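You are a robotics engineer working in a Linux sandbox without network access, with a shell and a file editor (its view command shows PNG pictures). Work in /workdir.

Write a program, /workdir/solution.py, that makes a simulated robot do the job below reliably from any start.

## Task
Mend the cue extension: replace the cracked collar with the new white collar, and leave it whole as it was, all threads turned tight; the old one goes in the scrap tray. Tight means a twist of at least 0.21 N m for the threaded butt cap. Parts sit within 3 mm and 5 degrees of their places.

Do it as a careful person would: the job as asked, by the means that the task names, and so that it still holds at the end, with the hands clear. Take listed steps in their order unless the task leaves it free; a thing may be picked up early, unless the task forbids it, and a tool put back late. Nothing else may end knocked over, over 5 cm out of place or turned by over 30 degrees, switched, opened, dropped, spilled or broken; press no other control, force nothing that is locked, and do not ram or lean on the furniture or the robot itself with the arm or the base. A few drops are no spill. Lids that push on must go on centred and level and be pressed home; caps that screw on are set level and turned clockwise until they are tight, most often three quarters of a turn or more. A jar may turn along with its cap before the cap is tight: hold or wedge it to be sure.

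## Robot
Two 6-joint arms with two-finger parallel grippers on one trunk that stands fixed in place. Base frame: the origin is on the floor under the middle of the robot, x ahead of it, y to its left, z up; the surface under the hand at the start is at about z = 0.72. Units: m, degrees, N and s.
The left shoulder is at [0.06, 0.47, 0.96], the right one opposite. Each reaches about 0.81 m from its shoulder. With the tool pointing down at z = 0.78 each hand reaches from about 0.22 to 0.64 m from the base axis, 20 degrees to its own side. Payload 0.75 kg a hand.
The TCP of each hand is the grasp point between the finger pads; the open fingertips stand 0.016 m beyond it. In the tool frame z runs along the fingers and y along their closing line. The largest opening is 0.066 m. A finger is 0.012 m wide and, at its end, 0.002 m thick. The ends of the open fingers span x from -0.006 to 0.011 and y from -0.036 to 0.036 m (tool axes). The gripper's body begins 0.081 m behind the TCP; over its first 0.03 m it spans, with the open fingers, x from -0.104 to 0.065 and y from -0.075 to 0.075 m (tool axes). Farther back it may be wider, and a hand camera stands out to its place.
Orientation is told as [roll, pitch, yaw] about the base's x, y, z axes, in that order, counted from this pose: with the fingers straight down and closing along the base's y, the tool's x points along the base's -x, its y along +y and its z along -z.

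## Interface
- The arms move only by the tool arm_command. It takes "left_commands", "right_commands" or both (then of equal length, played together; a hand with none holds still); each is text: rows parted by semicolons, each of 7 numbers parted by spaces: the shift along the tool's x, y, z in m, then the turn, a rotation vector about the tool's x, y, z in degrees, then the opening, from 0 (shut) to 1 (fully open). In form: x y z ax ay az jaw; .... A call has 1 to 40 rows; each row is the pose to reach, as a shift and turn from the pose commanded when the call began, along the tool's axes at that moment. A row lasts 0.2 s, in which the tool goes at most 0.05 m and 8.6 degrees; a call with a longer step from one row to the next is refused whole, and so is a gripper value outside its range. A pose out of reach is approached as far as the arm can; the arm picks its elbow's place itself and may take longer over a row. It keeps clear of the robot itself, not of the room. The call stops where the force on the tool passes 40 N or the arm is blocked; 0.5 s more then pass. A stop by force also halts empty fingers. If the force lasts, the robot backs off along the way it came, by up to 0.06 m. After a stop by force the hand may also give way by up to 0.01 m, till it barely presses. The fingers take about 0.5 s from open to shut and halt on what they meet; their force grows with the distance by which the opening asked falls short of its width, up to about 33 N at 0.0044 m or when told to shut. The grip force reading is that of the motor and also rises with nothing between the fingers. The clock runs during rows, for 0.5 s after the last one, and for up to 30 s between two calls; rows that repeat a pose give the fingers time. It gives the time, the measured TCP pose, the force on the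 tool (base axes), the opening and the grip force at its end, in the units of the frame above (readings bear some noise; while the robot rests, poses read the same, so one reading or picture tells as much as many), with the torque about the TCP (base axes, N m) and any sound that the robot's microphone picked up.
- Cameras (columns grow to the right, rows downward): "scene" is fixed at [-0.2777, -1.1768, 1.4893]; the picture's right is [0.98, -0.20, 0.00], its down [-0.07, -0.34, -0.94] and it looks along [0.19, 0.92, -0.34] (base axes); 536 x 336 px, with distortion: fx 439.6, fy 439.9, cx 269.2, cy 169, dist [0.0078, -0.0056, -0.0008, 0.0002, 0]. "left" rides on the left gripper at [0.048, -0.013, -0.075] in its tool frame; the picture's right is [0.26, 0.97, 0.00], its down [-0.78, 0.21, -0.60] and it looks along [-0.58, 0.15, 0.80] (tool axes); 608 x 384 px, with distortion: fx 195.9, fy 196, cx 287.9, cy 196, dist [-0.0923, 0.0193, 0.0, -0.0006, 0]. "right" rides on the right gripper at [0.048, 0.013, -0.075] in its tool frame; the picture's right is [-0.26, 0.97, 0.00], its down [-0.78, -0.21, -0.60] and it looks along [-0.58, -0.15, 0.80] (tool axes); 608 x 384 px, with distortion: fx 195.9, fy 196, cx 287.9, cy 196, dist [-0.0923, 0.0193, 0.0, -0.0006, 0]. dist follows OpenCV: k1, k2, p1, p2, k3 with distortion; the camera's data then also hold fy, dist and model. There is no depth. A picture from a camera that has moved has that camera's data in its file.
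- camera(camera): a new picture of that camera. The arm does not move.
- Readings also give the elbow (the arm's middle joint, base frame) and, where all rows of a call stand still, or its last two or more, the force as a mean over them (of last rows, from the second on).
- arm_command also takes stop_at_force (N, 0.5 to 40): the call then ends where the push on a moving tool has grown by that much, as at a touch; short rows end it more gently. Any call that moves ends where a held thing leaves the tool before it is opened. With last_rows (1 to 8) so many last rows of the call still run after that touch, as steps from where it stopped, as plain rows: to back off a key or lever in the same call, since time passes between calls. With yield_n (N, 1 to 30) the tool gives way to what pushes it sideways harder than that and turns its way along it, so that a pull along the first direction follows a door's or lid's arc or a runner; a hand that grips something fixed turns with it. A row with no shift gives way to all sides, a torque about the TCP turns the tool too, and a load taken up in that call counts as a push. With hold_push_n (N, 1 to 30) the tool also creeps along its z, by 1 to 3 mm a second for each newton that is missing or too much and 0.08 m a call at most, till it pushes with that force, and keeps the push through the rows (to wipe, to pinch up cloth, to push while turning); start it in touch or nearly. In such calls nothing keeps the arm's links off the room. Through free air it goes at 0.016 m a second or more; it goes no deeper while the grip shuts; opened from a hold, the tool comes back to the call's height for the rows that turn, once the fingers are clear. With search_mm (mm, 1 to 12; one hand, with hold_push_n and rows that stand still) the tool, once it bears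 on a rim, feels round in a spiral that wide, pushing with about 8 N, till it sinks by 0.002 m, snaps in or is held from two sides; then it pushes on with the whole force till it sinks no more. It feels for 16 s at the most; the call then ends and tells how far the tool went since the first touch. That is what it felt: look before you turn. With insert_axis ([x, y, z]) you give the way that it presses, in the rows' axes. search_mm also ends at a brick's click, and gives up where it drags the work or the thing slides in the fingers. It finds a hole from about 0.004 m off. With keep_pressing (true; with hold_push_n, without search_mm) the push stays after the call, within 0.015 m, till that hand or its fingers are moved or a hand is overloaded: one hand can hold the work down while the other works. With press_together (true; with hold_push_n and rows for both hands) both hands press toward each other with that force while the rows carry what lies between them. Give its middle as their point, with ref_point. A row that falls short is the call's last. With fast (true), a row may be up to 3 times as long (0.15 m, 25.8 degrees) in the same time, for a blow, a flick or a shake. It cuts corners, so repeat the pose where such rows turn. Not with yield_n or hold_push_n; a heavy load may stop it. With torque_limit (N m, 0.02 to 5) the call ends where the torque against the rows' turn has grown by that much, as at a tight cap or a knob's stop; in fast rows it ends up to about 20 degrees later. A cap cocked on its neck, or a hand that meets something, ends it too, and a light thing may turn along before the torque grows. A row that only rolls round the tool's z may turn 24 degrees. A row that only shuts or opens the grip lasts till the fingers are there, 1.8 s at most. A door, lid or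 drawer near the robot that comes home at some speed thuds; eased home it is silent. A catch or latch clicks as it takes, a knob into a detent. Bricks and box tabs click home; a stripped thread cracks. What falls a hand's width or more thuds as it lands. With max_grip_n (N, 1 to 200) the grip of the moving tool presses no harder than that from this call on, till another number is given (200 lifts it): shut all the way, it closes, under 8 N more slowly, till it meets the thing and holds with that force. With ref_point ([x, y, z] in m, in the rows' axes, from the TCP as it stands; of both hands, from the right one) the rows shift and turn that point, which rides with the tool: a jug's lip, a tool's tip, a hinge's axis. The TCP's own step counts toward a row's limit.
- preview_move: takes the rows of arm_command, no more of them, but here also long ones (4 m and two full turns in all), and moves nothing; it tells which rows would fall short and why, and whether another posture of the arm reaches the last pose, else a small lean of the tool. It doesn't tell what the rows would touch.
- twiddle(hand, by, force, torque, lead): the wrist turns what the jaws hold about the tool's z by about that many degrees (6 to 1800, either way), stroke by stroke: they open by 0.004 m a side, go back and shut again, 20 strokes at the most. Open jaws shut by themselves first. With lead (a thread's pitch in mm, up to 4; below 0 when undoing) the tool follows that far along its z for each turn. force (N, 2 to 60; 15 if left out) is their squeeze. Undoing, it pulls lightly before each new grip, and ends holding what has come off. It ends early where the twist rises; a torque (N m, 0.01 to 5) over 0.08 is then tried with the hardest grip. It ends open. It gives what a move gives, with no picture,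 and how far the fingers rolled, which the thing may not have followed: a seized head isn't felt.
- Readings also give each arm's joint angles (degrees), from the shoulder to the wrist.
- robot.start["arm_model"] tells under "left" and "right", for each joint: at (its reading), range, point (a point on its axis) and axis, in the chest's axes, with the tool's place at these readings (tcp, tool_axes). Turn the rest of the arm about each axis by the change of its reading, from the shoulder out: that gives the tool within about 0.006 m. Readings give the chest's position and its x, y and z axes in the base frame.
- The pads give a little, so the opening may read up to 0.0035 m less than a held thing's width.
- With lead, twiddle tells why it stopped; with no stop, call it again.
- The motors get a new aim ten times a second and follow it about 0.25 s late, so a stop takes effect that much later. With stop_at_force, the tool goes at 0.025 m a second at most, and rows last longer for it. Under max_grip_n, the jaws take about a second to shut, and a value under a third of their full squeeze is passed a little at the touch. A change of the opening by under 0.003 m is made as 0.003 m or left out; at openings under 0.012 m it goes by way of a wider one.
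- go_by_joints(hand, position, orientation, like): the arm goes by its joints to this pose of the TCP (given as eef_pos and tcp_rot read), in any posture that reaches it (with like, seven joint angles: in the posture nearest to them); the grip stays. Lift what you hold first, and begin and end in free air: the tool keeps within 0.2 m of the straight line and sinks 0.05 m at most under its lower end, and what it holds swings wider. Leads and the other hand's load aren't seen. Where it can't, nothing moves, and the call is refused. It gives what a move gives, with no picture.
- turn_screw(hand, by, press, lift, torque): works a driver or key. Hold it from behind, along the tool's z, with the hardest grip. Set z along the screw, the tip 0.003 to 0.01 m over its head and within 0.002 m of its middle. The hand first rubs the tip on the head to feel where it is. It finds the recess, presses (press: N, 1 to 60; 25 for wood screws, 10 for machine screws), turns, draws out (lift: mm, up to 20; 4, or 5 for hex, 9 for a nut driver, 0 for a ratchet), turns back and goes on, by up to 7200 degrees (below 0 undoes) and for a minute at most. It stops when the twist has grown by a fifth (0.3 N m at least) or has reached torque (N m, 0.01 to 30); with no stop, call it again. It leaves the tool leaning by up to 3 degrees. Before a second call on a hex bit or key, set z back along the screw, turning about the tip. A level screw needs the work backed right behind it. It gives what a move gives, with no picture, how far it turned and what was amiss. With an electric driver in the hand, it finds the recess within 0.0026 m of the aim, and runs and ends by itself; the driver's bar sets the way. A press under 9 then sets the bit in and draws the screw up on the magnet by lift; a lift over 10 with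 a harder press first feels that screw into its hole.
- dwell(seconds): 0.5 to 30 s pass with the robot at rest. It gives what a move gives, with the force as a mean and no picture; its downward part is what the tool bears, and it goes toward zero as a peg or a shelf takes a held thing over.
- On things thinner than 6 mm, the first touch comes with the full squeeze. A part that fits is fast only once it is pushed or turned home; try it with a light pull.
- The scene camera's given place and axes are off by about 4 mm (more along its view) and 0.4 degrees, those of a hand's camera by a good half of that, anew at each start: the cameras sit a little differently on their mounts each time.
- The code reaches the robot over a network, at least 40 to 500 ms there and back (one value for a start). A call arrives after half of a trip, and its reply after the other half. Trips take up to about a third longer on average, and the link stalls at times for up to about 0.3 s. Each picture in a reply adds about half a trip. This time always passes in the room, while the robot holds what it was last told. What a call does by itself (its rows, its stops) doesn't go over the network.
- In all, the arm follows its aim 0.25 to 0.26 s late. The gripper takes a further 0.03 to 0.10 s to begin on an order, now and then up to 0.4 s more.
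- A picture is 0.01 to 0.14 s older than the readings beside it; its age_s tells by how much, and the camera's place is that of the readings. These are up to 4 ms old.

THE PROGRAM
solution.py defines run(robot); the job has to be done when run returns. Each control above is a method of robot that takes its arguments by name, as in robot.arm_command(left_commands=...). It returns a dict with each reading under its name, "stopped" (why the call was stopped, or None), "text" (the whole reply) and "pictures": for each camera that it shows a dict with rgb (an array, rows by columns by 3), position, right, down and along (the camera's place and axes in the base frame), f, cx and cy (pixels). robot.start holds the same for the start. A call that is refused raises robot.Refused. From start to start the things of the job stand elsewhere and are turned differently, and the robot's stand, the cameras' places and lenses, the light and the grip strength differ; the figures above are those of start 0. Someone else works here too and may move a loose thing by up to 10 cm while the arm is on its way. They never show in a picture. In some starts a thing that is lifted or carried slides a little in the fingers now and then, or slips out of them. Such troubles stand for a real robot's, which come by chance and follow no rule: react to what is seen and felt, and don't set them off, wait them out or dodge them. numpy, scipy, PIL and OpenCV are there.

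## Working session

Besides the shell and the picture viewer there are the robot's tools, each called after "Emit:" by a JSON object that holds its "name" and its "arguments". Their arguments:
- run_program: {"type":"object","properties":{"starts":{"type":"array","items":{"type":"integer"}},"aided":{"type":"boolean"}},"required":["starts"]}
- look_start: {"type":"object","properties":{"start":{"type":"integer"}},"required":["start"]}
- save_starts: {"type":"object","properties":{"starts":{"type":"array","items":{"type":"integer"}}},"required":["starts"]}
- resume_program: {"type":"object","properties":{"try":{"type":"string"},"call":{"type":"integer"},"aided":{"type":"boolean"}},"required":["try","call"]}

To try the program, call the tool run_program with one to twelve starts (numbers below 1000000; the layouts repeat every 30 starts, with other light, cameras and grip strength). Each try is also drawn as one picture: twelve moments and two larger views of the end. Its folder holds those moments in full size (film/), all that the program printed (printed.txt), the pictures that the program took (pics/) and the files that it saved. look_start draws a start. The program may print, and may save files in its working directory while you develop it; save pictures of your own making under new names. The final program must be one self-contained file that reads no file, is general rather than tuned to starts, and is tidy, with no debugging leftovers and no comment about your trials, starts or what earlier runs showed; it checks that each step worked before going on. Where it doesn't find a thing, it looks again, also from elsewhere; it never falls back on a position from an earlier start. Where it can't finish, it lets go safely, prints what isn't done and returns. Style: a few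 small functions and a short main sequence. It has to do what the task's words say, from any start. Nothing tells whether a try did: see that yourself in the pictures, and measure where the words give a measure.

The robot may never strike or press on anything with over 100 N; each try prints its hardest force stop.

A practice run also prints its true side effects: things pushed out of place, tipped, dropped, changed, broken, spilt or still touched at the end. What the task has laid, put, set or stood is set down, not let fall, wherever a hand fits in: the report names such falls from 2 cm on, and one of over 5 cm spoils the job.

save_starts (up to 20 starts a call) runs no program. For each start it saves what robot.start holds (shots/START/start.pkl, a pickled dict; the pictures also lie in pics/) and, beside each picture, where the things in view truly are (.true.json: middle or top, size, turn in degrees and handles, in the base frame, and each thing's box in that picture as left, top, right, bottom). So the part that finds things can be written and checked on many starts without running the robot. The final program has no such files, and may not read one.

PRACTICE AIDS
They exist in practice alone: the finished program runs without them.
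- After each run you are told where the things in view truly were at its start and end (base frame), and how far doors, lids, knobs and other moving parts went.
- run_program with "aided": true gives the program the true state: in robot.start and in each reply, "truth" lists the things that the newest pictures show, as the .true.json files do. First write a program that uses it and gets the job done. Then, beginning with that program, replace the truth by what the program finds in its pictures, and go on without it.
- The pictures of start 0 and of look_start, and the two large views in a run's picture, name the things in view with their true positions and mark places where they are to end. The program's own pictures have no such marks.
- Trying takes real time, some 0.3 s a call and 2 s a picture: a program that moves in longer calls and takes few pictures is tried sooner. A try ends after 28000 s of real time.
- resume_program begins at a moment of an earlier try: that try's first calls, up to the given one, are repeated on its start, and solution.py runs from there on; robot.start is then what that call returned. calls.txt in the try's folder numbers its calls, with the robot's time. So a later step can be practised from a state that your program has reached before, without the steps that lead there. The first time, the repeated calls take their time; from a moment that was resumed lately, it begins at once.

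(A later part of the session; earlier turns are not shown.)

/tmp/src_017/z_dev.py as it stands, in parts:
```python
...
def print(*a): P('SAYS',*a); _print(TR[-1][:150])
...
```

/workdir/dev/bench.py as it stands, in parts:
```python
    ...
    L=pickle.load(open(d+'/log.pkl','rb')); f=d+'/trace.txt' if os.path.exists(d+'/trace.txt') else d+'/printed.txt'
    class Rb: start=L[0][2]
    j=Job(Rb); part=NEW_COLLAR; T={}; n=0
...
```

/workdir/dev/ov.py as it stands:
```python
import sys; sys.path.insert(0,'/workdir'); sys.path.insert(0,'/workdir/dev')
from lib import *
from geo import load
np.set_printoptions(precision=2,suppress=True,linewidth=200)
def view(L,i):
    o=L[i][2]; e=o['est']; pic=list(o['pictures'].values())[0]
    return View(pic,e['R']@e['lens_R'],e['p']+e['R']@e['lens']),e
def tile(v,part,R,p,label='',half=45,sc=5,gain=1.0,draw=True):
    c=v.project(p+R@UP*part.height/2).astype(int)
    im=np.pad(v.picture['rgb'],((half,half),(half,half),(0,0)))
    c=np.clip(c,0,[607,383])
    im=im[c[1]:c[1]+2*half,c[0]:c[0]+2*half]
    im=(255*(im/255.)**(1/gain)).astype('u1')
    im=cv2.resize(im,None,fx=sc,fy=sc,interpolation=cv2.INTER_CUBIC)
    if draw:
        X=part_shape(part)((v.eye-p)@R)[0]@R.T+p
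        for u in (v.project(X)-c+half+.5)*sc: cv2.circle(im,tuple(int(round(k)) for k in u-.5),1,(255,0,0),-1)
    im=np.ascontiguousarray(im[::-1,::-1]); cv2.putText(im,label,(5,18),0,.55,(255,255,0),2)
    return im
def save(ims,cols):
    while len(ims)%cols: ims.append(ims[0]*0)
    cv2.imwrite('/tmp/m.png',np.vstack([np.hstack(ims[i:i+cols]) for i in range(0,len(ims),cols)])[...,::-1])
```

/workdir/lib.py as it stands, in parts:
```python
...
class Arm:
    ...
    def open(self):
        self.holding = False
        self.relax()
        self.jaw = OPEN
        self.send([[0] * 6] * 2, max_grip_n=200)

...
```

```bash
cd /workdir; sed -i 's/class Rb: start=/class Rb: Refused=KeyError; start=/' dev/plan.py dev/bench.py; grep -n "class Rb" dev/plan.py; time python3 dev/plan.py 30 2>&1 | tail -34 | cut -c1-170
```

```text
11:    class Rb: Refused=KeyError; start=pickle.load(open('/workdir/shots/%d/start.pkl'%s,'rb'))
0 (431) (460) (386) (419) (360) (366) r22/0 | r10/0 | r10/30 | r10/0 | r10/0 | r10/0 | r0/0 | r10/0 | 0.3s
1 (463) (513) (457) (395) (438) (412) r22/0 | r10/15 | r10/0 | r10/15 | r10/0 | r10/0 | r0/0 | r10/0 | 0.3s
2 (529) (428) (477) (454) (414) (419) l22/0 (594) r10/0 | l10/0 | l10/-45 | l10/0 | l10/0 | l10/0 | l0/0 | l10/0 | 0.7s
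3 (420) (508) (450) (446) (381) (520) l22/0 | l10/0 | l10/-30 | l10/0 | l10/0 | l10/0 | l0/0 | l10/0 | 0.3s
4 (420) (529) (426) (457) (418) (459) l22/0 (594) r10/0 | l10/0 | l10/-15 | l10/0 | l10/0 | l10/0 | l0/0 | l10/0 | 0.7s
5 (529) (426) (403) (450) (459) (390) l22/0 (594) r10/0 | l10/0 | l10/0 | l10/-15 | l10/0 | l10/0 | l0/0 | l10/0 | 0.7s
6 (529) (426) (467) (396) (418) (459) l22/0 (594) r10/0 | l10/0 | l10/-15 | l10/0 | l10/0 | l10/0 | l0/0 | l10/0 | 0.7s
7 (420) (507) (391) (446) (520) (378) l22/0 | l10/0 | l10/0 | l10/0 | l10/0 | l10/0 | l0/0 | l10/0 | 0.3s
8 (420) (529) (426) (457) (418) (459) l22/0 (594) r10/0 | l16/-60 | l10/-15 | l10/0 | l10/0 | l10/0 | l0/0 | l10/0 | 0.7s
9 (457) (529) (427) (482) (423) (529) l22/0 | l10/0 | l10/0 | l10/0 | l10/0 | l10/0 | l0/0 | l10/0 | 0.3s
10 (457) (529) (427) (482) (423) (529) l22/0 | l10/-15 | l10/0 | l10/0 | l10/0 | l10/0 | l0/0 | l10/0 | 0.3s
11 (529) (420) (427) (482) (423) (529) l22/0 | l10/0 | l10/0 | l10/0 | l10/0 | l10/0 | l0/-15 | l10/0 | 0.3s
12 (529) (427) (482) (466) (423) (529) l22/0 | l10/0 | l10/0 | l10/0 | l10/0 | l10/0 | l0/0 | l10/0 | 0.3s
13 (529) (426) (482) (411) (466) (423) l22/0 | l10/0 | l10/0 | l10/0 | l10/0 | l10/0 | l0/0 | l10/0 | 0.3s
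14 (506) (487) (440) (422) (487) (540) l22/0 (459) r10/15 | l10/-30 | l10/0 | l10/0 | l10/0 | l10/0 | l0/0 | l10/0 | 0.6s
15 (431) (513) (444) (386) (583) (418) r22/0 | l10/0 (506) r16/0 | r10/0 | r10/0 | r10/0 | r10/-15 | r0/0 | r10/0 | 0.3s
16 (420) (529) (426) (457) (418) (459) l22/0 (569) r10/15 | l10/0 | l10/-15 | l10/0 | l10/0 | l10/0 | l0/0 | l10/0 | 0.7s
17 (457) (529) (426) (411) (412) (529) l22/0 | l10/0 | l10/0 | l10/0 | l10/0 | l10/0 | l0/0 | l10/0 | 0.3s
18 (529) (448) (450) (445) (378) (594) l22/0 (569) r10/15 | l10/0 | l10/45 | l10/0 | l10/0 | l10/0 | l0/0 | l10/0 | 0.7s
19 (419) (426) (457) (491) (417) (371) l22/0 (602) r10/15 | l10/0 | l10/0 | l10/0 | l10/0 | l10/0 | l0/0 | l10/0 | 0.7s
20 (431) (513) (444) (386) (583) (418) r22/0 | l10/0 (506) r16/0 | r10/0 | r10/0 | r10/0 | r10/-15 | r0/0 | r10/0 | 0.3s
21 (457) (529) (426) (482) (411) (423) l22/0 | l10/45 | l10/0 | l10/0 | l10/0 | l10/0 | l0/0 | l10/0 | 0.3s
22 (420) (529) (426) (458) (418) (459) l22/0 (594) r10/0 | l10/0 | l10/-15 | l10/0 | l10/0 | l10/0 | l0/0 | l10/0 | 0.7s
23 (488) (450) (530) (529) (455) (420) l22/0 (453) r10/0 | l10/0 | l10/0 | l10/0 | l10/0 | l10/0 | l0/15 | l10/0 | 0.7s
24 (419) (426) (457) (475) (417) (371) l22/0 (620) r10/0 | l10/0 | l10/0 | l10/0 | l10/0 | l10/0 | l0/0 | l10/0 | 0.7s
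25 (529) (426) (448) (444) (459) (383) l22/0 (594) r10/0 | l10/0 | l10/0 | l10/-15 | l10/0 | l10/0 | l0/0 | l10/0 | 0.7s
26 (529) (426) (457) (418) (385) (459) l22/0 (594) r10/0 | l10/-45 | l10/-15 | l10/0 | l10/0 | l10/0 | l0/0 | l10/0 | 0.7s
27 (420) (508) (439) (446) (452) (520) l22/0 | l10/45 | l10/-30 | l10/0 | l10/0 | l10/0 | l0/0 | l10/0 | 0.3s
28 (420) (426) (457) (492) (418) (561) l22/0 (631) r10/0 | l10/60 | l10/0 | l10/0 | l10/0 | l10/0 | l0/0 | l10/0 | 0.7s
29 (403) (396) (416) (493) (559) (347) r22/0 | r34/105 (616) r10/0 | r10/0 | r10/0 | r10/45 | r10/0 | r0/0 | r10/0 | 0.5s
real	7m17.627s
user	7m17.514s
sys	0m0.252s
```

Emit:
{"name": "run_program", "arguments": {"starts": [150,155,165,167,168,169,171,172,174,175,178,179], "aided": true}}

```text
start 150: the program ran to its end; ended at 886 s after 541 calls; force stops 0; side effects: none; picture: runs/018_start150/film.png
truly, at the start (base frame, m): white collar middle [0.306, 0.049, 0.729], turned 108.0 degrees; silver trim ring middle [0.415, -0.04, 0.788], turned -90.0 degrees; red wooden sleeve middle [0.415, -0.04, 0.807], turned -90.0 degrees; brass balance weight middle [0.415, -0.04, 0.828], turned -90.0 degrees; blue inlay ring middle [0.415, -0.04, 0.84], turned -90.0 degrees; threaded butt cap middle [0.415, -0.04, 0.855], turned -90.0 degrees; push-on bumper middle [0.415, -0.04, 0.876], turned -90.0 degrees; cracked collar middle [0.415, -0.04, 0.774], turned -90.0 degrees; scrap tray top [0.455, -0.2, 0.724], turned -90.0 degrees; cue extension leaflet middle [0.619, -0.035, 0.853], turned -91.0 degrees; orange scrap tray middle [0.455, -0.2, 0.732], turned -90.0 degrees; red tape gun middle [0.364, 0.365, 0.749], turned 0.0 degrees
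truly, at the end (base frame, m): white collar middle [0.415, -0.04, 0.774], turned 88.0 degrees; silver trim ring middle [0.415, -0.04, 0.788], turned -92.0 degrees; red wooden sleeve middle [0.415, -0.04, 0.807], turned -92.0 degrees; brass balance weight middle [0.415, -0.04, 0.828], turned -91.0 degrees; blue inlay ring middle [0.415, -0.04, 0.84], turned -91.0 degrees; threaded butt cap middle [0.415, -0.04, 0.855], turned -140.0 degrees; cracked collar middle [0.465, -0.198, 0.733], turned -139.0 degrees; scrap tray top [0.455, -0.2, 0.724], turned -90.0 degrees; red tape gun middle [0.364, 0.365, 0.749], turned 0.0 degrees; orange scrap tray middle [0.455, -0.2, 0.732], turned -90.0 degrees; brown carton back bottom flap middle [0.316, 0.59, 0.731], turned to 0.0 degrees (shut 90.0, open 0.0); brown carton back wall middle [0.405, 0.59, 0.731], turned to 178.0 degrees (shut 90.0, open 0.0)
truly, parts that move: brown carton right bottom flap turns from 90 (shut) to 0 (open) degrees: -0 at the start, -0 to -0 on the way, -0 at the end; brown carton back bottom flap turns from 90 (shut) to 0 (open) degrees: 0 at the start, 0 to 0 on the way, 0 at the end; brown carton right wall turns from 90 (shut) to 0 (open) degrees: 2 at the start, 2 to 2 on the way, 2 at the end; brown carton back wall turns from 90 (shut) to 0 (open) degrees: 178 at the start, 178 to 178 on the way, 178 at the end
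#75 SAYS Trying again: the part is no longer in the fingers
#540 SAYS The cue extension is mended.

start 155: the program ran to its end; ended at 802 s after 546 calls; force stops 0; side effects: none; picture: runs/018_start155/film.png
truly, at the start (base frame, m): white collar middle [0.409, 0.183, 0.729], turned -56.0 degrees; silver trim ring middle [0.415, 0.06, 0.788], turned -90.0 degrees; red wooden sleeve middle [0.415, 0.06, 0.807], turned -90.0 degrees; brass balance weight middle [0.415, 0.06, 0.828], turned -90.0 degrees; blue inlay ring middle [0.415, 0.06, 0.84], turned -90.0 degrees; threaded butt cap middle [0.415, 0.06, 0.855], turned -90.0 degrees; push-on bumper middle [0.415, 0.06, 0.876], turned -90.0 degrees; cracked collar middle [0.415, 0.06, 0.774], turned -90.0 degrees; scrap tray top [0.455, -0.1, 0.724], turned -90.0 degrees; orange scrap tray middle [0.455, -0.1, 0.732], turned -90.0 degrees; red tape gun middle [0.364, 0.465, 0.749], turned 0.0 degrees; cue extension leaflet middle [0.709, 0.188, 0.853], turned -81.0 degrees
truly, at the end (base frame, m): white collar middle [0.415, 0.06, 0.774], turned -65.0 degrees; silver trim ring middle [0.415, 0.06, 0.788], turned -88.0 degrees; red wooden sleeve middle [0.415, 0.06, 0.807], turned -89.0 degrees; brass balance weight middle [0.415, 0.06, 0.828], turned -86.0 degrees; blue inlay ring middle [0.415, 0.06, 0.84], turned -84.0 degrees; threaded butt cap middle [0.415, 0.06, 0.855], turned -117.0 degrees; push-on bumper middle [0.415, 0.06, 0.876], turned -90.0 degrees; cracked collar middle [0.461, -0.094, 0.733], turned 173.0 degrees; scrap tray top [0.455, -0.1, 0.724], turned -90.0 degrees; red tape gun middle [0.364, 0.465, 0.749], turned 0.0 degrees; orange scrap tray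 middle [0.455, -0.1, 0.732], turned -90.0 degrees
truly, parts that move: brown carton right top flap turns from 90 (shut) to 0 (open) degrees: -0 at the start, -0 to -0 on the way, -0 at the end; brown carton back wall turns from 90 (shut) to 0 (open) degrees: 178 at the start, 178 to 178 on the way, 178 at the end; brown carton back top flap turns from 90 (shut) to 0 (open) degrees: 0 at the start, 0 to 0 on the way, 0 at the end; brown carton back bottom flap turns from 90 (shut) to 0 (open) degrees: 0 at the start, 0 to 0 on the way, 0 at the end
#367 SAYS Trying again: the part is no longer in the fingers
#545 SAYS The cue extension is mended.

start 165: the program ran to its end; ended at 807 s after 585 calls; force stops 0; side effects: none; picture: runs/018_start165/film.png
truly, at the start (base frame, m): white collar middle [0.323, 0.131, 0.729], turned -164.0 degrees; silver trim ring middle [0.415, -0.04, 0.788], turned -90.0 degrees; red wooden sleeve middle [0.415, -0.04, 0.807], turned -90.0 degrees; brass balance weight middle [0.415, -0.04, 0.828], turned -90.0 degrees; blue inlay ring middle [0.415, -0.04, 0.84], turned -90.0 degrees; threaded butt cap middle [0.415, -0.04, 0.855], turned -90.0 degrees; push-on bumper middle [0.415, -0.04, 0.876], turned -90.0 degrees; cracked collar middle [0.415, -0.04, 0.774], turned -90.0 degrees; scrap tray top [0.455, -0.2, 0.724], turned -90.0 degrees; orange scrap tray middle [0.455, -0.2, 0.732], turned -90.0 degrees; red tape gun middle [0.364, 0.365, 0.749], turned 0.0 degrees; cue extension leaflet middle [0.674, 0.018, 0.853], turned -97.0 degrees
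truly, at the end (base frame, m): white collar middle [0.415, -0.04, 0.774], turned 176.0 degrees; red wooden sleeve middle [0.415, -0.041, 0.807], turned -92.0 degrees; threaded butt cap middle [0.415, -0.04, 0.855], turned -151.0 degrees; push-on bumper middle [0.415, -0.04, 0.876], turned -90.0 degrees; cracked collar middle [0.459, -0.196, 0.733], turned -108.0 degrees; scrap tray top [0.455, -0.2, 0.724], turned -90.0 degrees; red tape gun middle [0.364, 0.365, 0.749], turned 0.0 degrees; orange scrap tray middle [0.455, -0.2, 0.732], turned -90.0 degrees; brown carton back bottom flap middle [0.316, 0.59, 0.731], turned to 0.0 degrees (shut 90.0, open 0.0)
truly, parts that move: brown carton right bottom flap turns from 90 (shut) to 0 (open) degrees: -0 at the start, -0 to -0 on the way, -0 at the end; brown carton back bottom flap turns from 90 (shut) to 0 (open) degrees: 0 at the start, 0 to 0 on the way, 0 at the end; brown carton right wall turns from 90 (shut) to 0 (open) degrees: 2 at the start, 2 to 2 on the way, 2 at the end; brown carton back wall turns from 90 (shut) to 0 (open) degrees: 178 at the start, 178 to 178 on the way, 178 at the end
#584 SAYS The cue extension is mended.

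start 167: the program ran to its end; ended at 774 s after 532 calls; force stops 0; side effects: none; picture: runs/018_start167/film.png
truly, at the start (base frame, m): white collar middle [0.484, 0.25, 0.729], turned 42.0 degrees; silver trim ring middle [0.465, 0.11, 0.788], turned -90.0 degrees; red wooden sleeve middle [0.465, 0.11, 0.807], turned -90.0 degrees; brass balance weight middle [0.465, 0.11, 0.828], turned -90.0 degrees; blue inlay ring middle [0.465, 0.11, 0.84], turned -90.0 degrees; threaded butt cap middle [0.465, 0.11, 0.855], turned -90.0 degrees; push-on bumper middle [0.465, 0.11, 0.876], turned -90.0 degrees; cracked collar middle [0.465, 0.11, 0.774], turned -90.0 degrees; scrap tray top [0.505, -0.05, 0.724], turned -90.0 degrees; orange scrap tray middle [0.505, -0.05, 0.732], turned -90.0 degrees; red tape gun middle [0.414, 0.515, 0.749], turned 0.0 degrees; cue extension leaflet middle [0.764, 0.164, 0.853], turned -102.0 degrees
truly, at the end (base frame, m): white collar middle [0.466, 0.11, 0.774], turned 27.0 degrees; silver trim ring middle [0.465, 0.11, 0.788], turned -80.0 degrees; red wooden sleeve middle [0.465, 0.11, 0.807], turned -81.0 degrees; brass balance weight middle [0.465, 0.11, 0.828], turned -87.0 degrees; blue inlay ring middle [0.465, 0.11, 0.84], turned -89.0 degrees; threaded butt cap middle [0.465, 0.11, 0.855], turned -118.0 degrees; push-on bumper middle [0.465, 0.11, 0.876], turned -83.0 degrees; cracked collar middle [0.513, -0.05, 0.733], turned -146.0 degrees; scrap tray top [0.505, -0.05, 0.724], turned -90.0 degrees; red tape gun middle [0.414, 0.515, 0.749], turned 0.0 degrees
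truly, parts that move: brown carton right top flap turns from 90 (shut) to 0 (open) degrees: -0 at the start, -0 to -0 on the way, -0 at the end; brown carton back wall turns from 90 (shut) to 0 (open) degrees: 178 at the start, 178 to 178 on the way, 178 at the end; brown carton back bottom flap turns from 90 (shut) to 0 (open) degrees: 0 at the start, 0 to 0 on the way, 0 at the end
#531 SAYS The cue extension is mended.

start 168: the program ran to its end; ended at 799 s after 559 calls; force stops 0; side effects: none; picture: runs/018_start168/film.png
truly, at the start (base frame, m): white collar middle [0.329, 0.15, 0.729], turned -63.0 degrees; silver trim ring middle [0.415, 0.06, 0.788], turned -90.0 degrees; red wooden sleeve middle [0.415, 0.06, 0.807], turned -90.0 degrees; brass balance weight middle [0.415, 0.06, 0.828], turned -90.0 degrees; blue inlay ring middle [0.415, 0.06, 0.84], turned -90.0 degrees; threaded butt cap middle [0.415, 0.06, 0.855], turned -90.0 degrees; cracked collar middle [0.415, 0.06, 0.774], turned -90.0 degrees; scrap tray top [0.455, -0.1, 0.724], turned -90.0 degrees; orange scrap tray middle [0.455, -0.1, 0.732], turned -90.0 degrees; red tape gun middle [0.364, 0.465, 0.749], turned 0.0 degrees
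truly, at the end (base frame, m): white collar middle [0.415, 0.06, 0.774], turned -50.0 degrees; silver trim ring middle [0.415, 0.06, 0.788], turned -85.0 degrees; red wooden sleeve middle [0.415, 0.06, 0.807], turned -85.0 degrees; brass balance weight middle [0.415, 0.06, 0.828], turned -85.0 degrees; blue inlay ring middle [0.415, 0.06, 0.84], turned -87.0 degrees; threaded butt cap middle [0.415, 0.06, 0.855], turned -125.0 degrees; push-on bumper middle [0.415, 0.06, 0.876], turned -90.0 degrees; cracked collar middle [0.458, -0.096, 0.733], turned -97.0 degrees; scrap tray top [0.455, -0.1, 0.724], turned -90.0 degrees; red tape gun middle [0.364, 0.465, 0.749], turned 0.0 degrees; orange scrap tray middle [0.455, -0.1, 0.732], turned -90.0 degrees
truly, parts that move: brown carton right wall turns from 90 (shut) to 0 (open) degrees: 2 at the start, 2 to 2 on the way, 2 at the end; brown carton right bottom flap turns from 90 (shut) to 0 (open) degrees: -0 at the start, -0 to -0 on the way, -0 at the end; brown carton right top flap turns from 90 (shut) to 0 (open) degrees: -0 at the start, -0 to -0 on the way, -0 at the end; brown carton back wall turns from 90 (shut) to 0 (open) degrees: 178 at the start, 178 to 178 on the way, 178 at the end; brown carton back top flap turns from 90 (shut) to 0 (open) degrees: 0 at the start, 0 to 0 on the way, 0 at the end; brown carton back bottom flap turns from 90 (shut) to 0 (open) degrees: 0 at the start, 0 to 0 on the way, 0 at the end
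#366 SAYS Trying again: the part is no longer in the fingers
#558 SAYS The cue extension is mended.

start 169: the program ran to its end; ended at 786 s after 563 calls; force stops 0; side effects: none; picture: runs/018_start169/film.png
truly, at the start (base frame, m): white collar middle [0.322, -0.057, 0.729], turned 0.0 degrees; silver trim ring middle [0.415, 0.06, 0.788], turned -90.0 degrees; red wooden sleeve middle [0.415, 0.06, 0.807], turned -90.0 degrees; brass balance weight middle [0.415, 0.06, 0.828], turned -90.0 degrees; blue inlay ring middle [0.415, 0.06, 0.84], turned -90.0 degrees; threaded butt cap middle [0.415, 0.06, 0.855], turned -90.0 degrees; push-on bumper middle [0.415, 0.06, 0.876], turned -90.0 degrees; cracked collar middle [0.415, 0.06, 0.774], turned -90.0 degrees; scrap tray top [0.455, -0.1, 0.724], turned -90.0 degrees; orange scrap tray middle [0.455, -0.1, 0.732], turned -90.0 degrees
truly, at the end (base frame, m): white collar middle [0.415, 0.06, 0.774], turned 23.0 degrees; silver trim ring middle [0.415, 0.06, 0.788], turned -85.0 degrees; red wooden sleeve middle [0.415, 0.06, 0.807], turned -85.0 degrees; brass balance weight middle [0.415, 0.06, 0.828], turned -86.0 degrees; blue inlay ring middle [0.415, 0.06, 0.84], turned -88.0 degrees; threaded butt cap middle [0.415, 0.06, 0.855], turned -139.0 degrees; push-on bumper middle [0.415, 0.06, 0.876], turned -90.0 degrees; cracked collar middle [0.462, -0.094, 0.733], turned -137.0 degrees; scrap tray top [0.455, -0.1, 0.724], turned -90.0 degrees; red tape gun middle [0.364, 0.465, 0.749], turned 0.0 degrees; orange scrap tray middle [0.455, -0.1, 0.732], turned -90.0 degrees
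truly, parts that move: brown carton right top flap turns from 90 (shut) to 0 (open) degrees: -0 at the start, -0 to -0 on the way, -0 at the end; brown carton back wall turns from 90 (shut) to 0 (open) degrees: 178 at the start, 178 to 178 on the way, 178 at the end; brown carton back top flap turns from 90 (shut) to 0 (open) degrees: 0 at the start, 0 to 0 on the way, 0 at the end; brown carton back bottom flap turns from 90 (shut) to 0 (open) degrees: 0 at the start, 0 to 0 on the way, 0 at the end
#562 SAYS The cue extension is mended.

start 171: the program ran to its end; ended at 814 s after 514 calls; force stops 0; side effects: none; picture: runs/018_start171/film.png
truly, at the start (base frame, m): white collar middle [0.518, 0.182, 0.729], turned 22.0 degrees; silver trim ring middle [0.465, 0.11, 0.788], turned -90.0 degrees; red wooden sleeve middle [0.465, 0.11, 0.807], turned -90.0 degrees; brass balance weight middle [0.465, 0.11, 0.828], turned -90.0 degrees; blue inlay ring middle [0.465, 0.11, 0.84], turned -90.0 degrees; threaded butt cap middle [0.465, 0.11, 0.855], turned -90.0 degrees; push-on bumper middle [0.465, 0.11, 0.876], turned -90.0 degrees; cracked collar middle [0.465, 0.11, 0.774], turned -90.0 degrees; scrap tray top [0.505, -0.05, 0.724], turned -90.0 degrees; orange scrap tray middle [0.505, -0.05, 0.732], turned -90.0 degrees; red tape gun middle [0.414, 0.515, 0.749], turned 0.0 degrees; cue extension leaflet middle [0.697, 0.227, 0.853], turned -91.0 degrees
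truly, at the end (base frame, m): white collar middle [0.465, 0.11, 0.774], turned -31.0 degrees; silver trim ring middle [0.465, 0.11, 0.788], turned -79.0 degrees; red wooden sleeve middle [0.466, 0.11, 0.807], turned -86.0 degrees; brass balance weight middle [0.465, 0.11, 0.828], turned -87.0 degrees; blue inlay ring middle [0.465, 0.11, 0.84], turned -87.0 degrees; threaded butt cap middle [0.465, 0.11, 0.855], turned -128.0 degrees; push-on bumper middle [0.465, 0.11, 0.876], turned -73.0 degrees; cracked collar middle [0.509, -0.056, 0.733], turned -86.0 degrees; scrap tray top [0.506, -0.051, 0.724], turned -90.0 degrees; red tape gun middle [0.414, 0.515, 0.749], turned 0.0 degrees
#513 SAYS The cue extension is mended.

start 172: the program ran to its end; ended at 774 s after 531 calls; force stops 0; side effects: none; picture: runs/018_start172/film.png
truly, at the start (base frame, m): white collar middle [0.489, 0.185, 0.729], turned 105.0 degrees; silver trim ring middle [0.415, 0.06, 0.788], turned -90.0 degrees; red wooden sleeve middle [0.415, 0.06, 0.807], turned -90.0 degrees; brass balance weight middle [0.415, 0.06, 0.828], turned -90.0 degrees; blue inlay ring middle [0.415, 0.06, 0.84], turned -90.0 degrees; cracked collar middle [0.415, 0.06, 0.774], turned -90.0 degrees; scrap tray top [0.455, -0.1, 0.724], turned -90.0 degrees; orange scrap tray middle [0.455, -0.1, 0.732], turned -90.0 degrees
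truly, at the end (base frame, m): white collar middle [0.415, 0.06, 0.774], turned 97.0 degrees; silver trim ring middle [0.415, 0.06, 0.788], turned -87.0 degrees; red wooden sleeve middle [0.415, 0.06, 0.807], turned -87.0 degrees; brass balance weight middle [0.415, 0.06, 0.828], turned -117.0 degrees; blue inlay ring middle [0.415, 0.06, 0.84], turned -88.0 degrees; threaded butt cap middle [0.415, 0.06, 0.855], turned -129.0 degrees; push-on bumper middle [0.415, 0.06, 0.876], turned -90.0 degrees; cracked collar middle [0.46, -0.095, 0.733], turned -128.0 degrees; scrap tray top [0.455, -0.1, 0.724], turned -90.0 degrees; red tape gun middle [0.364, 0.465, 0.749], turned 0.0 degrees
truly, parts that move: brown carton back wall turns from 90 (shut) to 0 (open) degrees: 178 at the start, 178 to 178 on the way, 178 at the end; brown carton right wall turns from 90 (shut) to 0 (open) degrees: 2 at the start, 2 to 2 on the way, 2 at the end; brown carton right top flap turns from 90 (shut) to 0 (open) degrees: -0 at the start, -0 to -0 on the way, -0 at the end; brown carton back top flap turns from 90 (shut) to 0 (open) degrees: 0 at the start, 0 to 0 on the way, 0 at the end; brown carton back bottom flap turns from 90 (shut) to 0 (open) degrees: 0 at the start, 0 to 0 on the way, 0 at the end; brown carton right bottom flap turns from 90 (shut) to 0 (open) degrees: -0 at the start, -0 to -0 on the way, -0 at the end
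#530 SAYS The cue extension is mended.

start 174: the program ran to its end; ended at 879 s after 554 calls; force stops 0; side effects: none; picture: runs/018_start174/film.png
truly, at the start (base frame, m): white collar middle [0.308, -0.026, 0.729], turned 104.0 degrees; silver trim ring middle [0.415, 0.06, 0.788], turned -90.0 degrees; red wooden sleeve middle [0.415, 0.06, 0.807], turned -90.0 degrees; brass balance weight middle [0.415, 0.06, 0.828], turned -90.0 degrees; blue inlay ring middle [0.415, 0.06, 0.84], turned -90.0 degrees; threaded butt cap middle [0.415, 0.06, 0.855], turned -90.0 degrees; push-on bumper middle [0.415, 0.06, 0.876], turned -90.0 degrees; cracked collar middle [0.415, 0.06, 0.774], turned -90.0 degrees; scrap tray top [0.455, -0.1, 0.724], turned -90.0 degrees; orange scrap tray middle [0.455, -0.1, 0.732], turned -90.0 degrees
truly, at the end (base frame, m): white collar middle [0.415, 0.06, 0.774], turned 116.0 degrees; silver trim ring middle [0.415, 0.06, 0.788], turned -86.0 degrees; red wooden sleeve middle [0.415, 0.06, 0.807], turned -87.0 degrees; brass balance weight middle [0.415, 0.06, 0.828], turned -87.0 degrees; blue inlay ring middle [0.415, 0.06, 0.84], turned -87.0 degrees; threaded butt cap middle [0.415, 0.06, 0.855], turned -136.0 degrees; push-on bumper middle [0.415, 0.06, 0.876], turned -89.0 degrees; cracked collar middle [0.459, -0.097, 0.733], turned -118.0 degrees; scrap tray top [0.455, -0.1, 0.724], turned -90.0 degrees; red tape gun middle [0.364, 0.465, 0.749], turned 0.0 degrees
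truly, parts that move: brown carton right top flap turns from 90 (shut) to 0 (open) degrees: -0 at the start, -0 to -0 on the way, -0 at the end; brown carton back wall turns from 90 (shut) to 0 (open) degrees: 178 at the start, 178 to 178 on the way, 178 at the end; brown carton back top flap turns from 90 (shut) to 0 (open) degrees: 0 at the start, 0 to 0 on the way, 0 at the end
#553 SAYS The cue extension is mended.

start 175: the program ran to its end; ended at 779 s after 561 calls; force stops 0; side effects: none; picture: runs/018_start175/film.png
truly, at the start (base frame, m): white collar middle [0.347, 0.179, 0.729], turned -142.0 degrees; silver trim ring middle [0.415, 0.06, 0.788], turned -90.0 degrees; red wooden sleeve middle [0.415, 0.06, 0.807], turned -90.0 degrees; brass balance weight middle [0.415, 0.06, 0.828], turned -90.0 degrees; threaded butt cap middle [0.415, 0.06, 0.855], turned -90.0 degrees; push-on bumper middle [0.415, 0.06, 0.876], turned -90.0 degrees; cracked collar middle [0.415, 0.06, 0.774], turned -90.0 degrees; scrap tray top [0.455, -0.1, 0.724], turned -90.0 degrees; orange scrap tray middle [0.455, -0.1, 0.732], turned -90.0 degrees; red tape gun middle [0.364, 0.465, 0.749], turned 0.0 degrees
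truly, at the end (base frame, m): white collar middle [0.415, 0.06, 0.774], turned -152.0 degrees; silver trim ring middle [0.415, 0.06, 0.788], turned -87.0 degrees; red wooden sleeve middle [0.415, 0.06, 0.807], turned -87.0 degrees; brass balance weight middle [0.415, 0.06, 0.828], turned -87.0 degrees; blue inlay ring middle [0.415, 0.06, 0.84], turned -87.0 degrees; threaded butt cap middle [0.415, 0.06, 0.855], turned -114.0 degrees; push-on bumper middle [0.415, 0.06, 0.876], turned -89.0 degrees; cracked collar middle [0.456, -0.096, 0.733], turned -131.0 degrees; scrap tray top [0.455, -0.1, 0.724], turned -90.0 degrees; red tape gun middle [0.364, 0.465, 0.749], turned 0.0 degrees; orange scrap tray middle [0.455, -0.1, 0.732], turned -90.0 degrees
truly, parts that move: brown carton right top flap turns from 90 (shut) to 0 (open) degrees: -0 at the start, -0 to -0 on the way, -0 at the end; brown carton back wall turns from 90 (shut) to 0 (open) degrees: 178 at the start, 178 to 178 on the way, 178 at the end; brown carton back top flap turns from 90 (shut) to 0 (open) degrees: 0 at the start, 0 to 0 on the way, 0 at the end; brown carton back bottom flap turns from 90 (shut) to 0 (open) degrees: 0 at the start, 0 to 0 on the way, 0 at the end
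#560 SAYS The cue extension is mended.

start 178: the program ran to its end; ended at 777 s after 565 calls; force stops 0; side effects: none; picture: runs/018_start178/film.png
truly, at the start (base frame, m): white collar middle [0.352, 0.01, 0.729], turned 89.0 degrees; silver trim ring middle [0.415, 0.06, 0.788], turned -90.0 degrees; red wooden sleeve middle [0.415, 0.06, 0.807], turned -90.0 degrees; brass balance weight middle [0.415, 0.06, 0.828], turned -90.0 degrees; blue inlay ring middle [0.415, 0.06, 0.84], turned -90.0 degrees; threaded butt cap middle [0.415, 0.06, 0.855], turned -90.0 degrees; push-on bumper middle [0.415, 0.06, 0.876], turned -90.0 degrees; cracked collar middle [0.415, 0.06, 0.774], turned -90.0 degrees; scrap tray top [0.455, -0.1, 0.724], turned -90.0 degrees; orange scrap tray middle [0.455, -0.1, 0.732], turned -90.0 degrees; red tape gun middle [0.364, 0.465, 0.749], turned 0.0 degrees; cue extension leaflet middle [0.721, 0.143, 0.853], turned -100.0 degrees
truly, at the end (base frame, m): white collar middle [0.415, 0.06, 0.774], turned 28.0 degrees; silver trim ring middle [0.415, 0.06, 0.788], turned -85.0 degrees; red wooden sleeve middle [0.415, 0.06, 0.807], turned -86.0 degrees; brass balance weight middle [0.415, 0.06, 0.828], turned -103.0 degrees; blue inlay ring middle [0.415, 0.06, 0.84], turned -87.0 degrees; threaded butt cap middle [0.415, 0.06, 0.855], turned -124.0 degrees; push-on bumper middle [0.415, 0.06, 0.876], turned -90.0 degrees; cracked collar middle [0.458, -0.098, 0.733], turned -124.0 degrees; scrap tray top [0.455, -0.1, 0.724], turned -90.0 degrees; red tape gun middle [0.364, 0.465, 0.749], turned 0.0 degrees; orange scrap tray middle [0.455, -0.1, 0.732], turned -90.0 degrees
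truly, parts that move: brown carton right top flap turns from 90 (shut) to 0 (open) degrees: -0 at the start, -0 to -0 on the way, -0 at the end
#564 SAYS The cue extension is mended.

start 179: the program ran to its end; ended at 831 s after 561 calls; force stops 0; side effects: none; picture: runs/018_start179/film.png
truly, at the start (base frame, m): white collar middle [0.52, -0.217, 0.729], turned 74.0 degrees; silver trim ring middle [0.477, -0.18, 0.788], turned -135.0 degrees; red wooden sleeve middle [0.477, -0.18, 0.807], turned -135.0 degrees; brass balance weight middle [0.477, -0.18, 0.828], turned -135.0 degrees; blue inlay ring middle [0.477, -0.18, 0.84], turned -135.0 degrees; threaded butt cap middle [0.477, -0.18, 0.855], turned -135.0 degrees; push-on bumper middle [0.477, -0.18, 0.876], turned -135.0 degrees; cracked collar middle [0.477, -0.18, 0.774], turned -135.0 degrees; scrap tray top [0.416, -0.098, 0.724], turned -144.0 degrees; orange scrap tray middle [0.416, -0.098, 0.732], turned -144.0 degrees
truly, at the end (base frame, m): white collar middle [0.477, -0.181, 0.774], turned -38.0 degrees; silver trim ring middle [0.477, -0.18, 0.788], turned -111.0 degrees; red wooden sleeve middle [0.478, -0.18, 0.807], turned -140.0 degrees; brass balance weight middle [0.477, -0.18, 0.828], turned -125.0 degrees; blue inlay ring middle [0.477, -0.181, 0.84], turned -140.0 degrees; threaded butt cap middle [0.477, -0.18, 0.855], turned 176.0 degrees; push-on bumper middle [0.477, -0.18, 0.876], turned -138.0 degrees; cracked collar middle [0.42, -0.096, 0.733], turned -126.0 degrees; scrap tray top [0.416, -0.098, 0.724], turned -144.0 degrees; orange scrap tray middle [0.416, -0.098, 0.732], turned -144.0 degrees
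#371 SAYS Trying again: the part is no longer in the fingers
#560 SAYS The cue extension is mended.
```

```bash
cd /workdir; python3 dev/an.py 018 | grep -v "vise share\|is mended\|searches 0\|jump\|sank and bears" | cut -c1-165; awk '{n=substr($1,2)+0} n>=68 && n<=104' runs/018_start150/trace.txt | grep -v "settle\|vise share" | cut -c1-150; tail -3 runs/018_start150/trace.txt; grep -h "spot" runs/018_start165/trace.txt | tail -14 | cut -c1-120 | grep "415\.\|416\." 
```

```text
== 018_start150
  TAKE_OFF bumper | #32  hold [ 4.09  0.26 18.16] lean 5.7 0.82 at [ 362.38 -143.42  181.4 ]  TRUE [ 369. -141.  182.] t3
  TAKE_OFF butt ca | #75   STOP stopped in row 6 (right hand): the held thing left the tool; the commanded pose is now the measured one []
  TAKE_OFF butt ca | #75 SAYS Trying again: the part is no longer in the fingers
  TAKE_OFF butt ca | #110 TAKE_OFF butt cap
  TAKE_OFF silver  | #217  hold [ 4.43 -0.15 19.17] lean 10.0 0.79 at [266.11 107.58 167.74]  TRUE [283. 115. 169.] t4
  searches 1
== 018_start155
  SCRAP cracked co | #236   FAR z 234.0 [ -2.51  -2.54 -15.99] F -4.9
  PUT_ON brass wei | #367   STOP stopped in row 4 (left hand): the held thing left the tool; the commanded pose is now the measured one []
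  PUT_ON brass wei | #367 SAYS Trying again: the part is no longer in the fingers
  PUT_ON brass wei | #382  hold [ 5.37  0.13 23.6 ] lean 10.0 0.86 at [412.19  49.13 167.72]  TRUE [415.  60. 169.] t1
  PUT_ON bumper | #520  hold [ 4.52 -0.11 19.58] lean 3.6 0.88 at [410.58  49.16 164.64]  TRUE [415.  60. 165.] t7
== 018_start165
   | #7 lens right False [ 48.   12.7 -75.2]
  PUT_ON white col | #327 PUT_ON white collar
  searches 1
== 018_start167
  searches 1
== 018_start168
  TAKE_OFF bumper | #37  hold [ 3.53 -0.25 20.42] lean 10.0 0.88 at [415.75 178.79 179.57]  TRUE [426. 184. 181.] t2
  SCRAP cracked co | #234 lens right False [ 48.   12.7 -75.2]
  PUT_ON brass wei | #366   STOP stopped in row 5 (left hand): the held thing left the tool; the commanded pose is now the measured one []
  PUT_ON brass wei | #366 SAYS Trying again: the part is no longer in the fingers
  PUT_ON brass wei | #382  hold [ 3.74  0.02 22.93] lean 10.0 0.88 at [406.37  53.78 170.85]  TRUE [414.  59. 172.] t3
  PUT_ON brass wei | #385  hold [ 3.73  0.03 23.02] lean 10.0 0.86 at [407.83  55.01 162.49]  TRUE [415.  60. 164.] t3
  searches 2
== 018_start169
  searches 1
== 018_start171
   | #6 lens left False [ 48.  -12.7 -75.2]
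  TAKE_OFF red sle | #156  spot [471.26  95.37  75.8 ] 0.68 0.71  TRUE [465. 110.  73.] t0
  PUT_ON butt cap | #413   settle x5 [-1.19 -1.19  1.22]
== 018_start172
  searches 1
== 018_start174
  PUT_ON white col | #277   FAR z 179.4 [ -1.5    6.4  -15.61] F -1.3
  searches 1
== 018_start175
== 018_start178
  PUT_ON silver ri | #327  hold [ 1.29  0.04 21.7 ] lean 10.0 0.82 at [291.74 -24.27  28.05]  TRUE [295. -30.  31.] t1
  PUT_ON silver ri | #330  hold [ 2.49  0.08 26.01] lean 16.7 0.84 at [416.68  60.61 174.04]  TRUE [416.  59. 176.] t7
  searches 1
== 018_start179
  TAKE_OFF silver  | #205  spot [ 462.81 -184.17   66.14] 0.60 0.57  TRUE [ 477. -180.   63.] t0
  TAKE_OFF silver  | #210  measure [ 464.62 -183.17   61.66] 0.59 0.61  TRUE [ 477. -180.   63.] t0
  PUT_ON white col | #306 PUT_ON white collar
  PUT_ON silver ri | #333  spot [ 461.79 -184.66   67.44] 0.65 0.66  TRUE [ 477. -181.   63.] t0
  PUT_ON brass wei | #371   STOP stopped in row 4 (right hand): the held thing left the tool; the commanded pose is now the measured one []
  PUT_ON brass wei | #371 SAYS Trying again: the part is no longer in the fingers
  searches 2
#72   shut 0.0305
#72  grasped [ 0.02 -0.   19.38] q [ 49.  48.  51.   3.  82. 159.]
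#73   roll 160 q6 159.8 T -0.03 False
#74   press z 151.4 [-0.87 -0.46 -5.34] F -22.5
#75   STOP stopped in row 6 (right hand): the held thing left the tool; the commanded pose is now the measured one []
#75 SAYS Trying again: the part is no longer in the fingers
#76 TAKE_OFF butt cap
#79  spot [405.68 -41.52 127.92] 0.84 0.86  TRUE [415. -40. 128.] t0
#79 unscrew right lean 0.0
#83  measure [406.34 -40.21 127.29] 0.83 0.89  TRUE [415. -40. 128.] t0
#86   shut 0.0296
#86  grasped [-0.57 -0.   18.97] q [ 49.  48.  51.   3.  82. 160.]
#87   roll 160 q6 159.5 T -0.04 False
#88   press z 147.5 [-0.4  -0.26 -8.65] F -24.6
#92  measure [405.88 -41.   128.07] 0.85 0.68  TRUE [415. -40. 129.] t0
#95   shut 0.03
#95  grasped [ 0.52 -0.   20.27] q [ 49.  48.  51.   3.  82. 160.]
#96   roll 160 q6 159.6 T 0.03 False
#97   press z 157.5 [-0.12 -0.04 -3.04] F -5.7
#99   roll 0 q6 0.2 T 0.04 False
#100  hold [-0.48 -0.31 21.44] lean 0.0 0.82 at [407.73 -39.94 177.14]  TRUE [417. -38. 179.] t1
#100 park right lean 0.0
#102  hold [-0.74 -0.42 21.85] lean 0.0 0.86 at [294.9   -1.24 176.94]  TRUE [306.   5. 179.] t0
#538 PUT_ON bumper
#540  spot [405.17 -41.74 148.11] 1.00 0.95  TRUE [415. -40. 147.] t0
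#540 SAYS The cue extension is mended.
#358  spot [397.74 -38.98  67.43] 0.76 0.68  TRUE [415. -40.  63.] t0
#385  spot [398.2  -39.45  74.44] 0.80 0.77  TRUE [415. -40.  73.] t0
#409  spot [399.06 -39.06 100.86] 0.76 0.86  TRUE [415. -41. 101.] t0
#437  spot [399.12 -38.44 113.43] 0.83 0.88  TRUE [415. -40. 115.] t0
#463  spot [399.03 -38.62 129.02] 0.91 0.77  TRUE [415. -40. 130.] t0
#538  spot [399.45 -38.43 123.65] 0.87 0.80  TRUE [415. -40. 125.] t0
#567  spot [398.41 -39.12 149.33] 1.00 0.95  TRUE [415. -40. 149.] t0
#584  spot [398.67 -39.11 148.07] 1.00 0.95  TRUE [415. -40. 147.] t0
```

```bash
cd /workdir; python3 - <<'E'
import glob,re
import numpy as np
np.set_printoptions(precision=2,suppress=True,linewidth=200)
def nums(s): return np.array(re.findall(r'-?\d+\.?\d*',s),float)
S={}; pulls=[]; holds={}; none=[]
for d in sorted(glob.glob('runs/01[678]*')):
    name='white collar'; un=False
    for l in open(d+'/trace.txt'):
        w=l.split()
        if w[1] in('TAKE_OFF','SCRAP','PUT_ON'): name=' '.join(w[2:]); un=False
        if w[1]=='unscrew': un=True
        if w[1]=='hold': un=False; holds.setdefault(name,[]).append(nums(l.split(']')[1])[1])
        if un and w[1]=='press': pulls.append((9+nums(l.split('[')[1])[2],float(w[-1])))
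        if w[1]=='spot' and 'None' in l and int(w[0][1:])>30: none.append((d[-3:],w[0],name))
        if w[1] in('spot','measure') and 'None' not in l and 'TRUE' in l:
            p=nums(l.split('[')[1])[:3]; q=nums(l.split(']')[1].split('TRUE')[0])[:2].mean(); t=nums(l.split('TRUE')[1])[:3]
            if np.linalg.norm(p-t)<45: S.setdefault((name,w[1],t[2]>30),[]).append((q,p[2]-t[2]))
for k in sorted(S):
    a=np.array(S[k]); print(k[0][:8],k[1][:4],'rod' if k[2] else 'tab',len(a),'q',np.percentile(a[:,0],[0,5,50]),'dz',np.percentile(a[:,1],[0,50,100]).round(1))
p=np.array(pulls); print(np.sort(p[p[:,0]>1.2,0]).round(1), np.percentile(p[p[:,0]<1.2,1],[0,50,100])); print(none)
E
```

```text
blue rin meas tab 56 q [0.85 0.88 0.92] dz [-2.5 -0.9  0.7]
blue rin meas rod 56 q [0.69 0.7  0.76] dz [-1.8 -0.8  0. ]
blue rin spot tab 58 q [0.89 0.94 0.99] dz [-8.4 -2.9  1. ]
blue rin spot rod 56 q [0.76 0.77 0.83] dz [-2.4 -0.7  0.5]
brass we meas tab 66 q [0.82 0.84 0.92] dz [-2.6 -0.7  1.8]
brass we meas rod 58 q [0.71 0.73 0.76] dz [-1.8 -0.9 -0.3]
brass we spot tab 61 q [0.88 0.9  0.94] dz [-6.2 -2.2  2.4]
brass we spot rod 57 q [0.65 0.73 0.8 ] dz [-5.3 -2.6  0. ]
bumper meas tab 58 q [0.88 1.   1.  ] dz [-1.4 -0.   2.8]
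bumper meas rod 56 q [0.89 0.9  0.96] dz [-0.6  0.3  0.8]
bumper spot tab 65 q [1. 1. 1.] dz [-5.2  0.5  6.3]
bumper spot rod 84 q [0.81 0.94 0.97] dz [-2.4  0.1  1.1]
butt cap meas tab 56 q [0.84 0.87 0.93] dz [-3.1 -1.6  0. ]
butt cap meas rod 312 q [0.76 0.79 0.85] dz [-3.8 -1.2  0.1]
butt cap spot tab 56 q [0.9  0.91 0.95] dz [-3.7  0.4  4.3]
butt cap spot rod 87 q [0.76 0.79 0.86] dz [-3.7 -1.8  0.3]
cracked  meas tab 32 q [0.79 0.8  0.85] dz [-1.9 -1.   2.4]
cracked  meas rod 56 q [0.69 0.7  0.74] dz [-1.2 -0.6  1.9]
cracked  spot tab 58 q [0.71 0.83 0.88] dz [-13.2  -9.7   2.8]
cracked  spot rod 30 q [0.8  0.81 0.83] dz [0.8 1.9 3.9]
red slee meas tab 56 q [0.88 0.88 0.92] dz [-2.6 -0.5  1. ]
red slee meas rod 56 q [0.7  0.72 0.77] dz [-2.3 -1.3 -0. ]
red slee spot tab 60 q [0.87 0.96 0.97] dz [-6.7 -2.2  2.9]
red slee spot rod 56 q [0.67 0.68 0.72] dz [-0.9  2.2  3.7]
silver r meas tab 56 q [0.73 0.8  0.9 ] dz [-3.3 -0.9  2.1]
silver r meas rod 56 q [0.6  0.61 0.7 ] dz [-2.4 -0.7  1.5]
silver r spot tab 58 q [0.73 0.76 0.9 ] dz [-8.6 -4.2 11.2]
silver r spot rod 56 q [0.58 0.7  0.82] dz [-1.5  0.7  4.8]
white co meas tab 64 q [0.72 0.81 0.89] dz [-3.2 -0.7  2. ]
white co spot tab 104 q [0.76 0.83 0.88] dz [-11.2  -0.1   4.8]
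white co spot rod 28 q [0.83 0.83 0.85] dz [1.2 2.6 4.6]
[1.2 1.2 1.3 1.3 1.4 1.4 1.4 1.4 1.5 1.5 1.5 1.5 1.5 1.6 1.7 1.9 1.9 2.2 3.  3.6 3.6 3.7 3.8 3.9 4.  4.6 4.6 4.9 5.  5.  5.1 5.2 5.2 5.3 5.7 5.9 6.  6.1 6.2 6.4 6.5 6.5 6.6 6.9 7.2 7.5 7.6 9.3] [-25.  -18.9 -10.5]
[('128', '#32', 'white collar'), ('128', '#35', 'white collar'), ('128', '#37', 'white collar'), ('128', '#39', 'white collar')]
```

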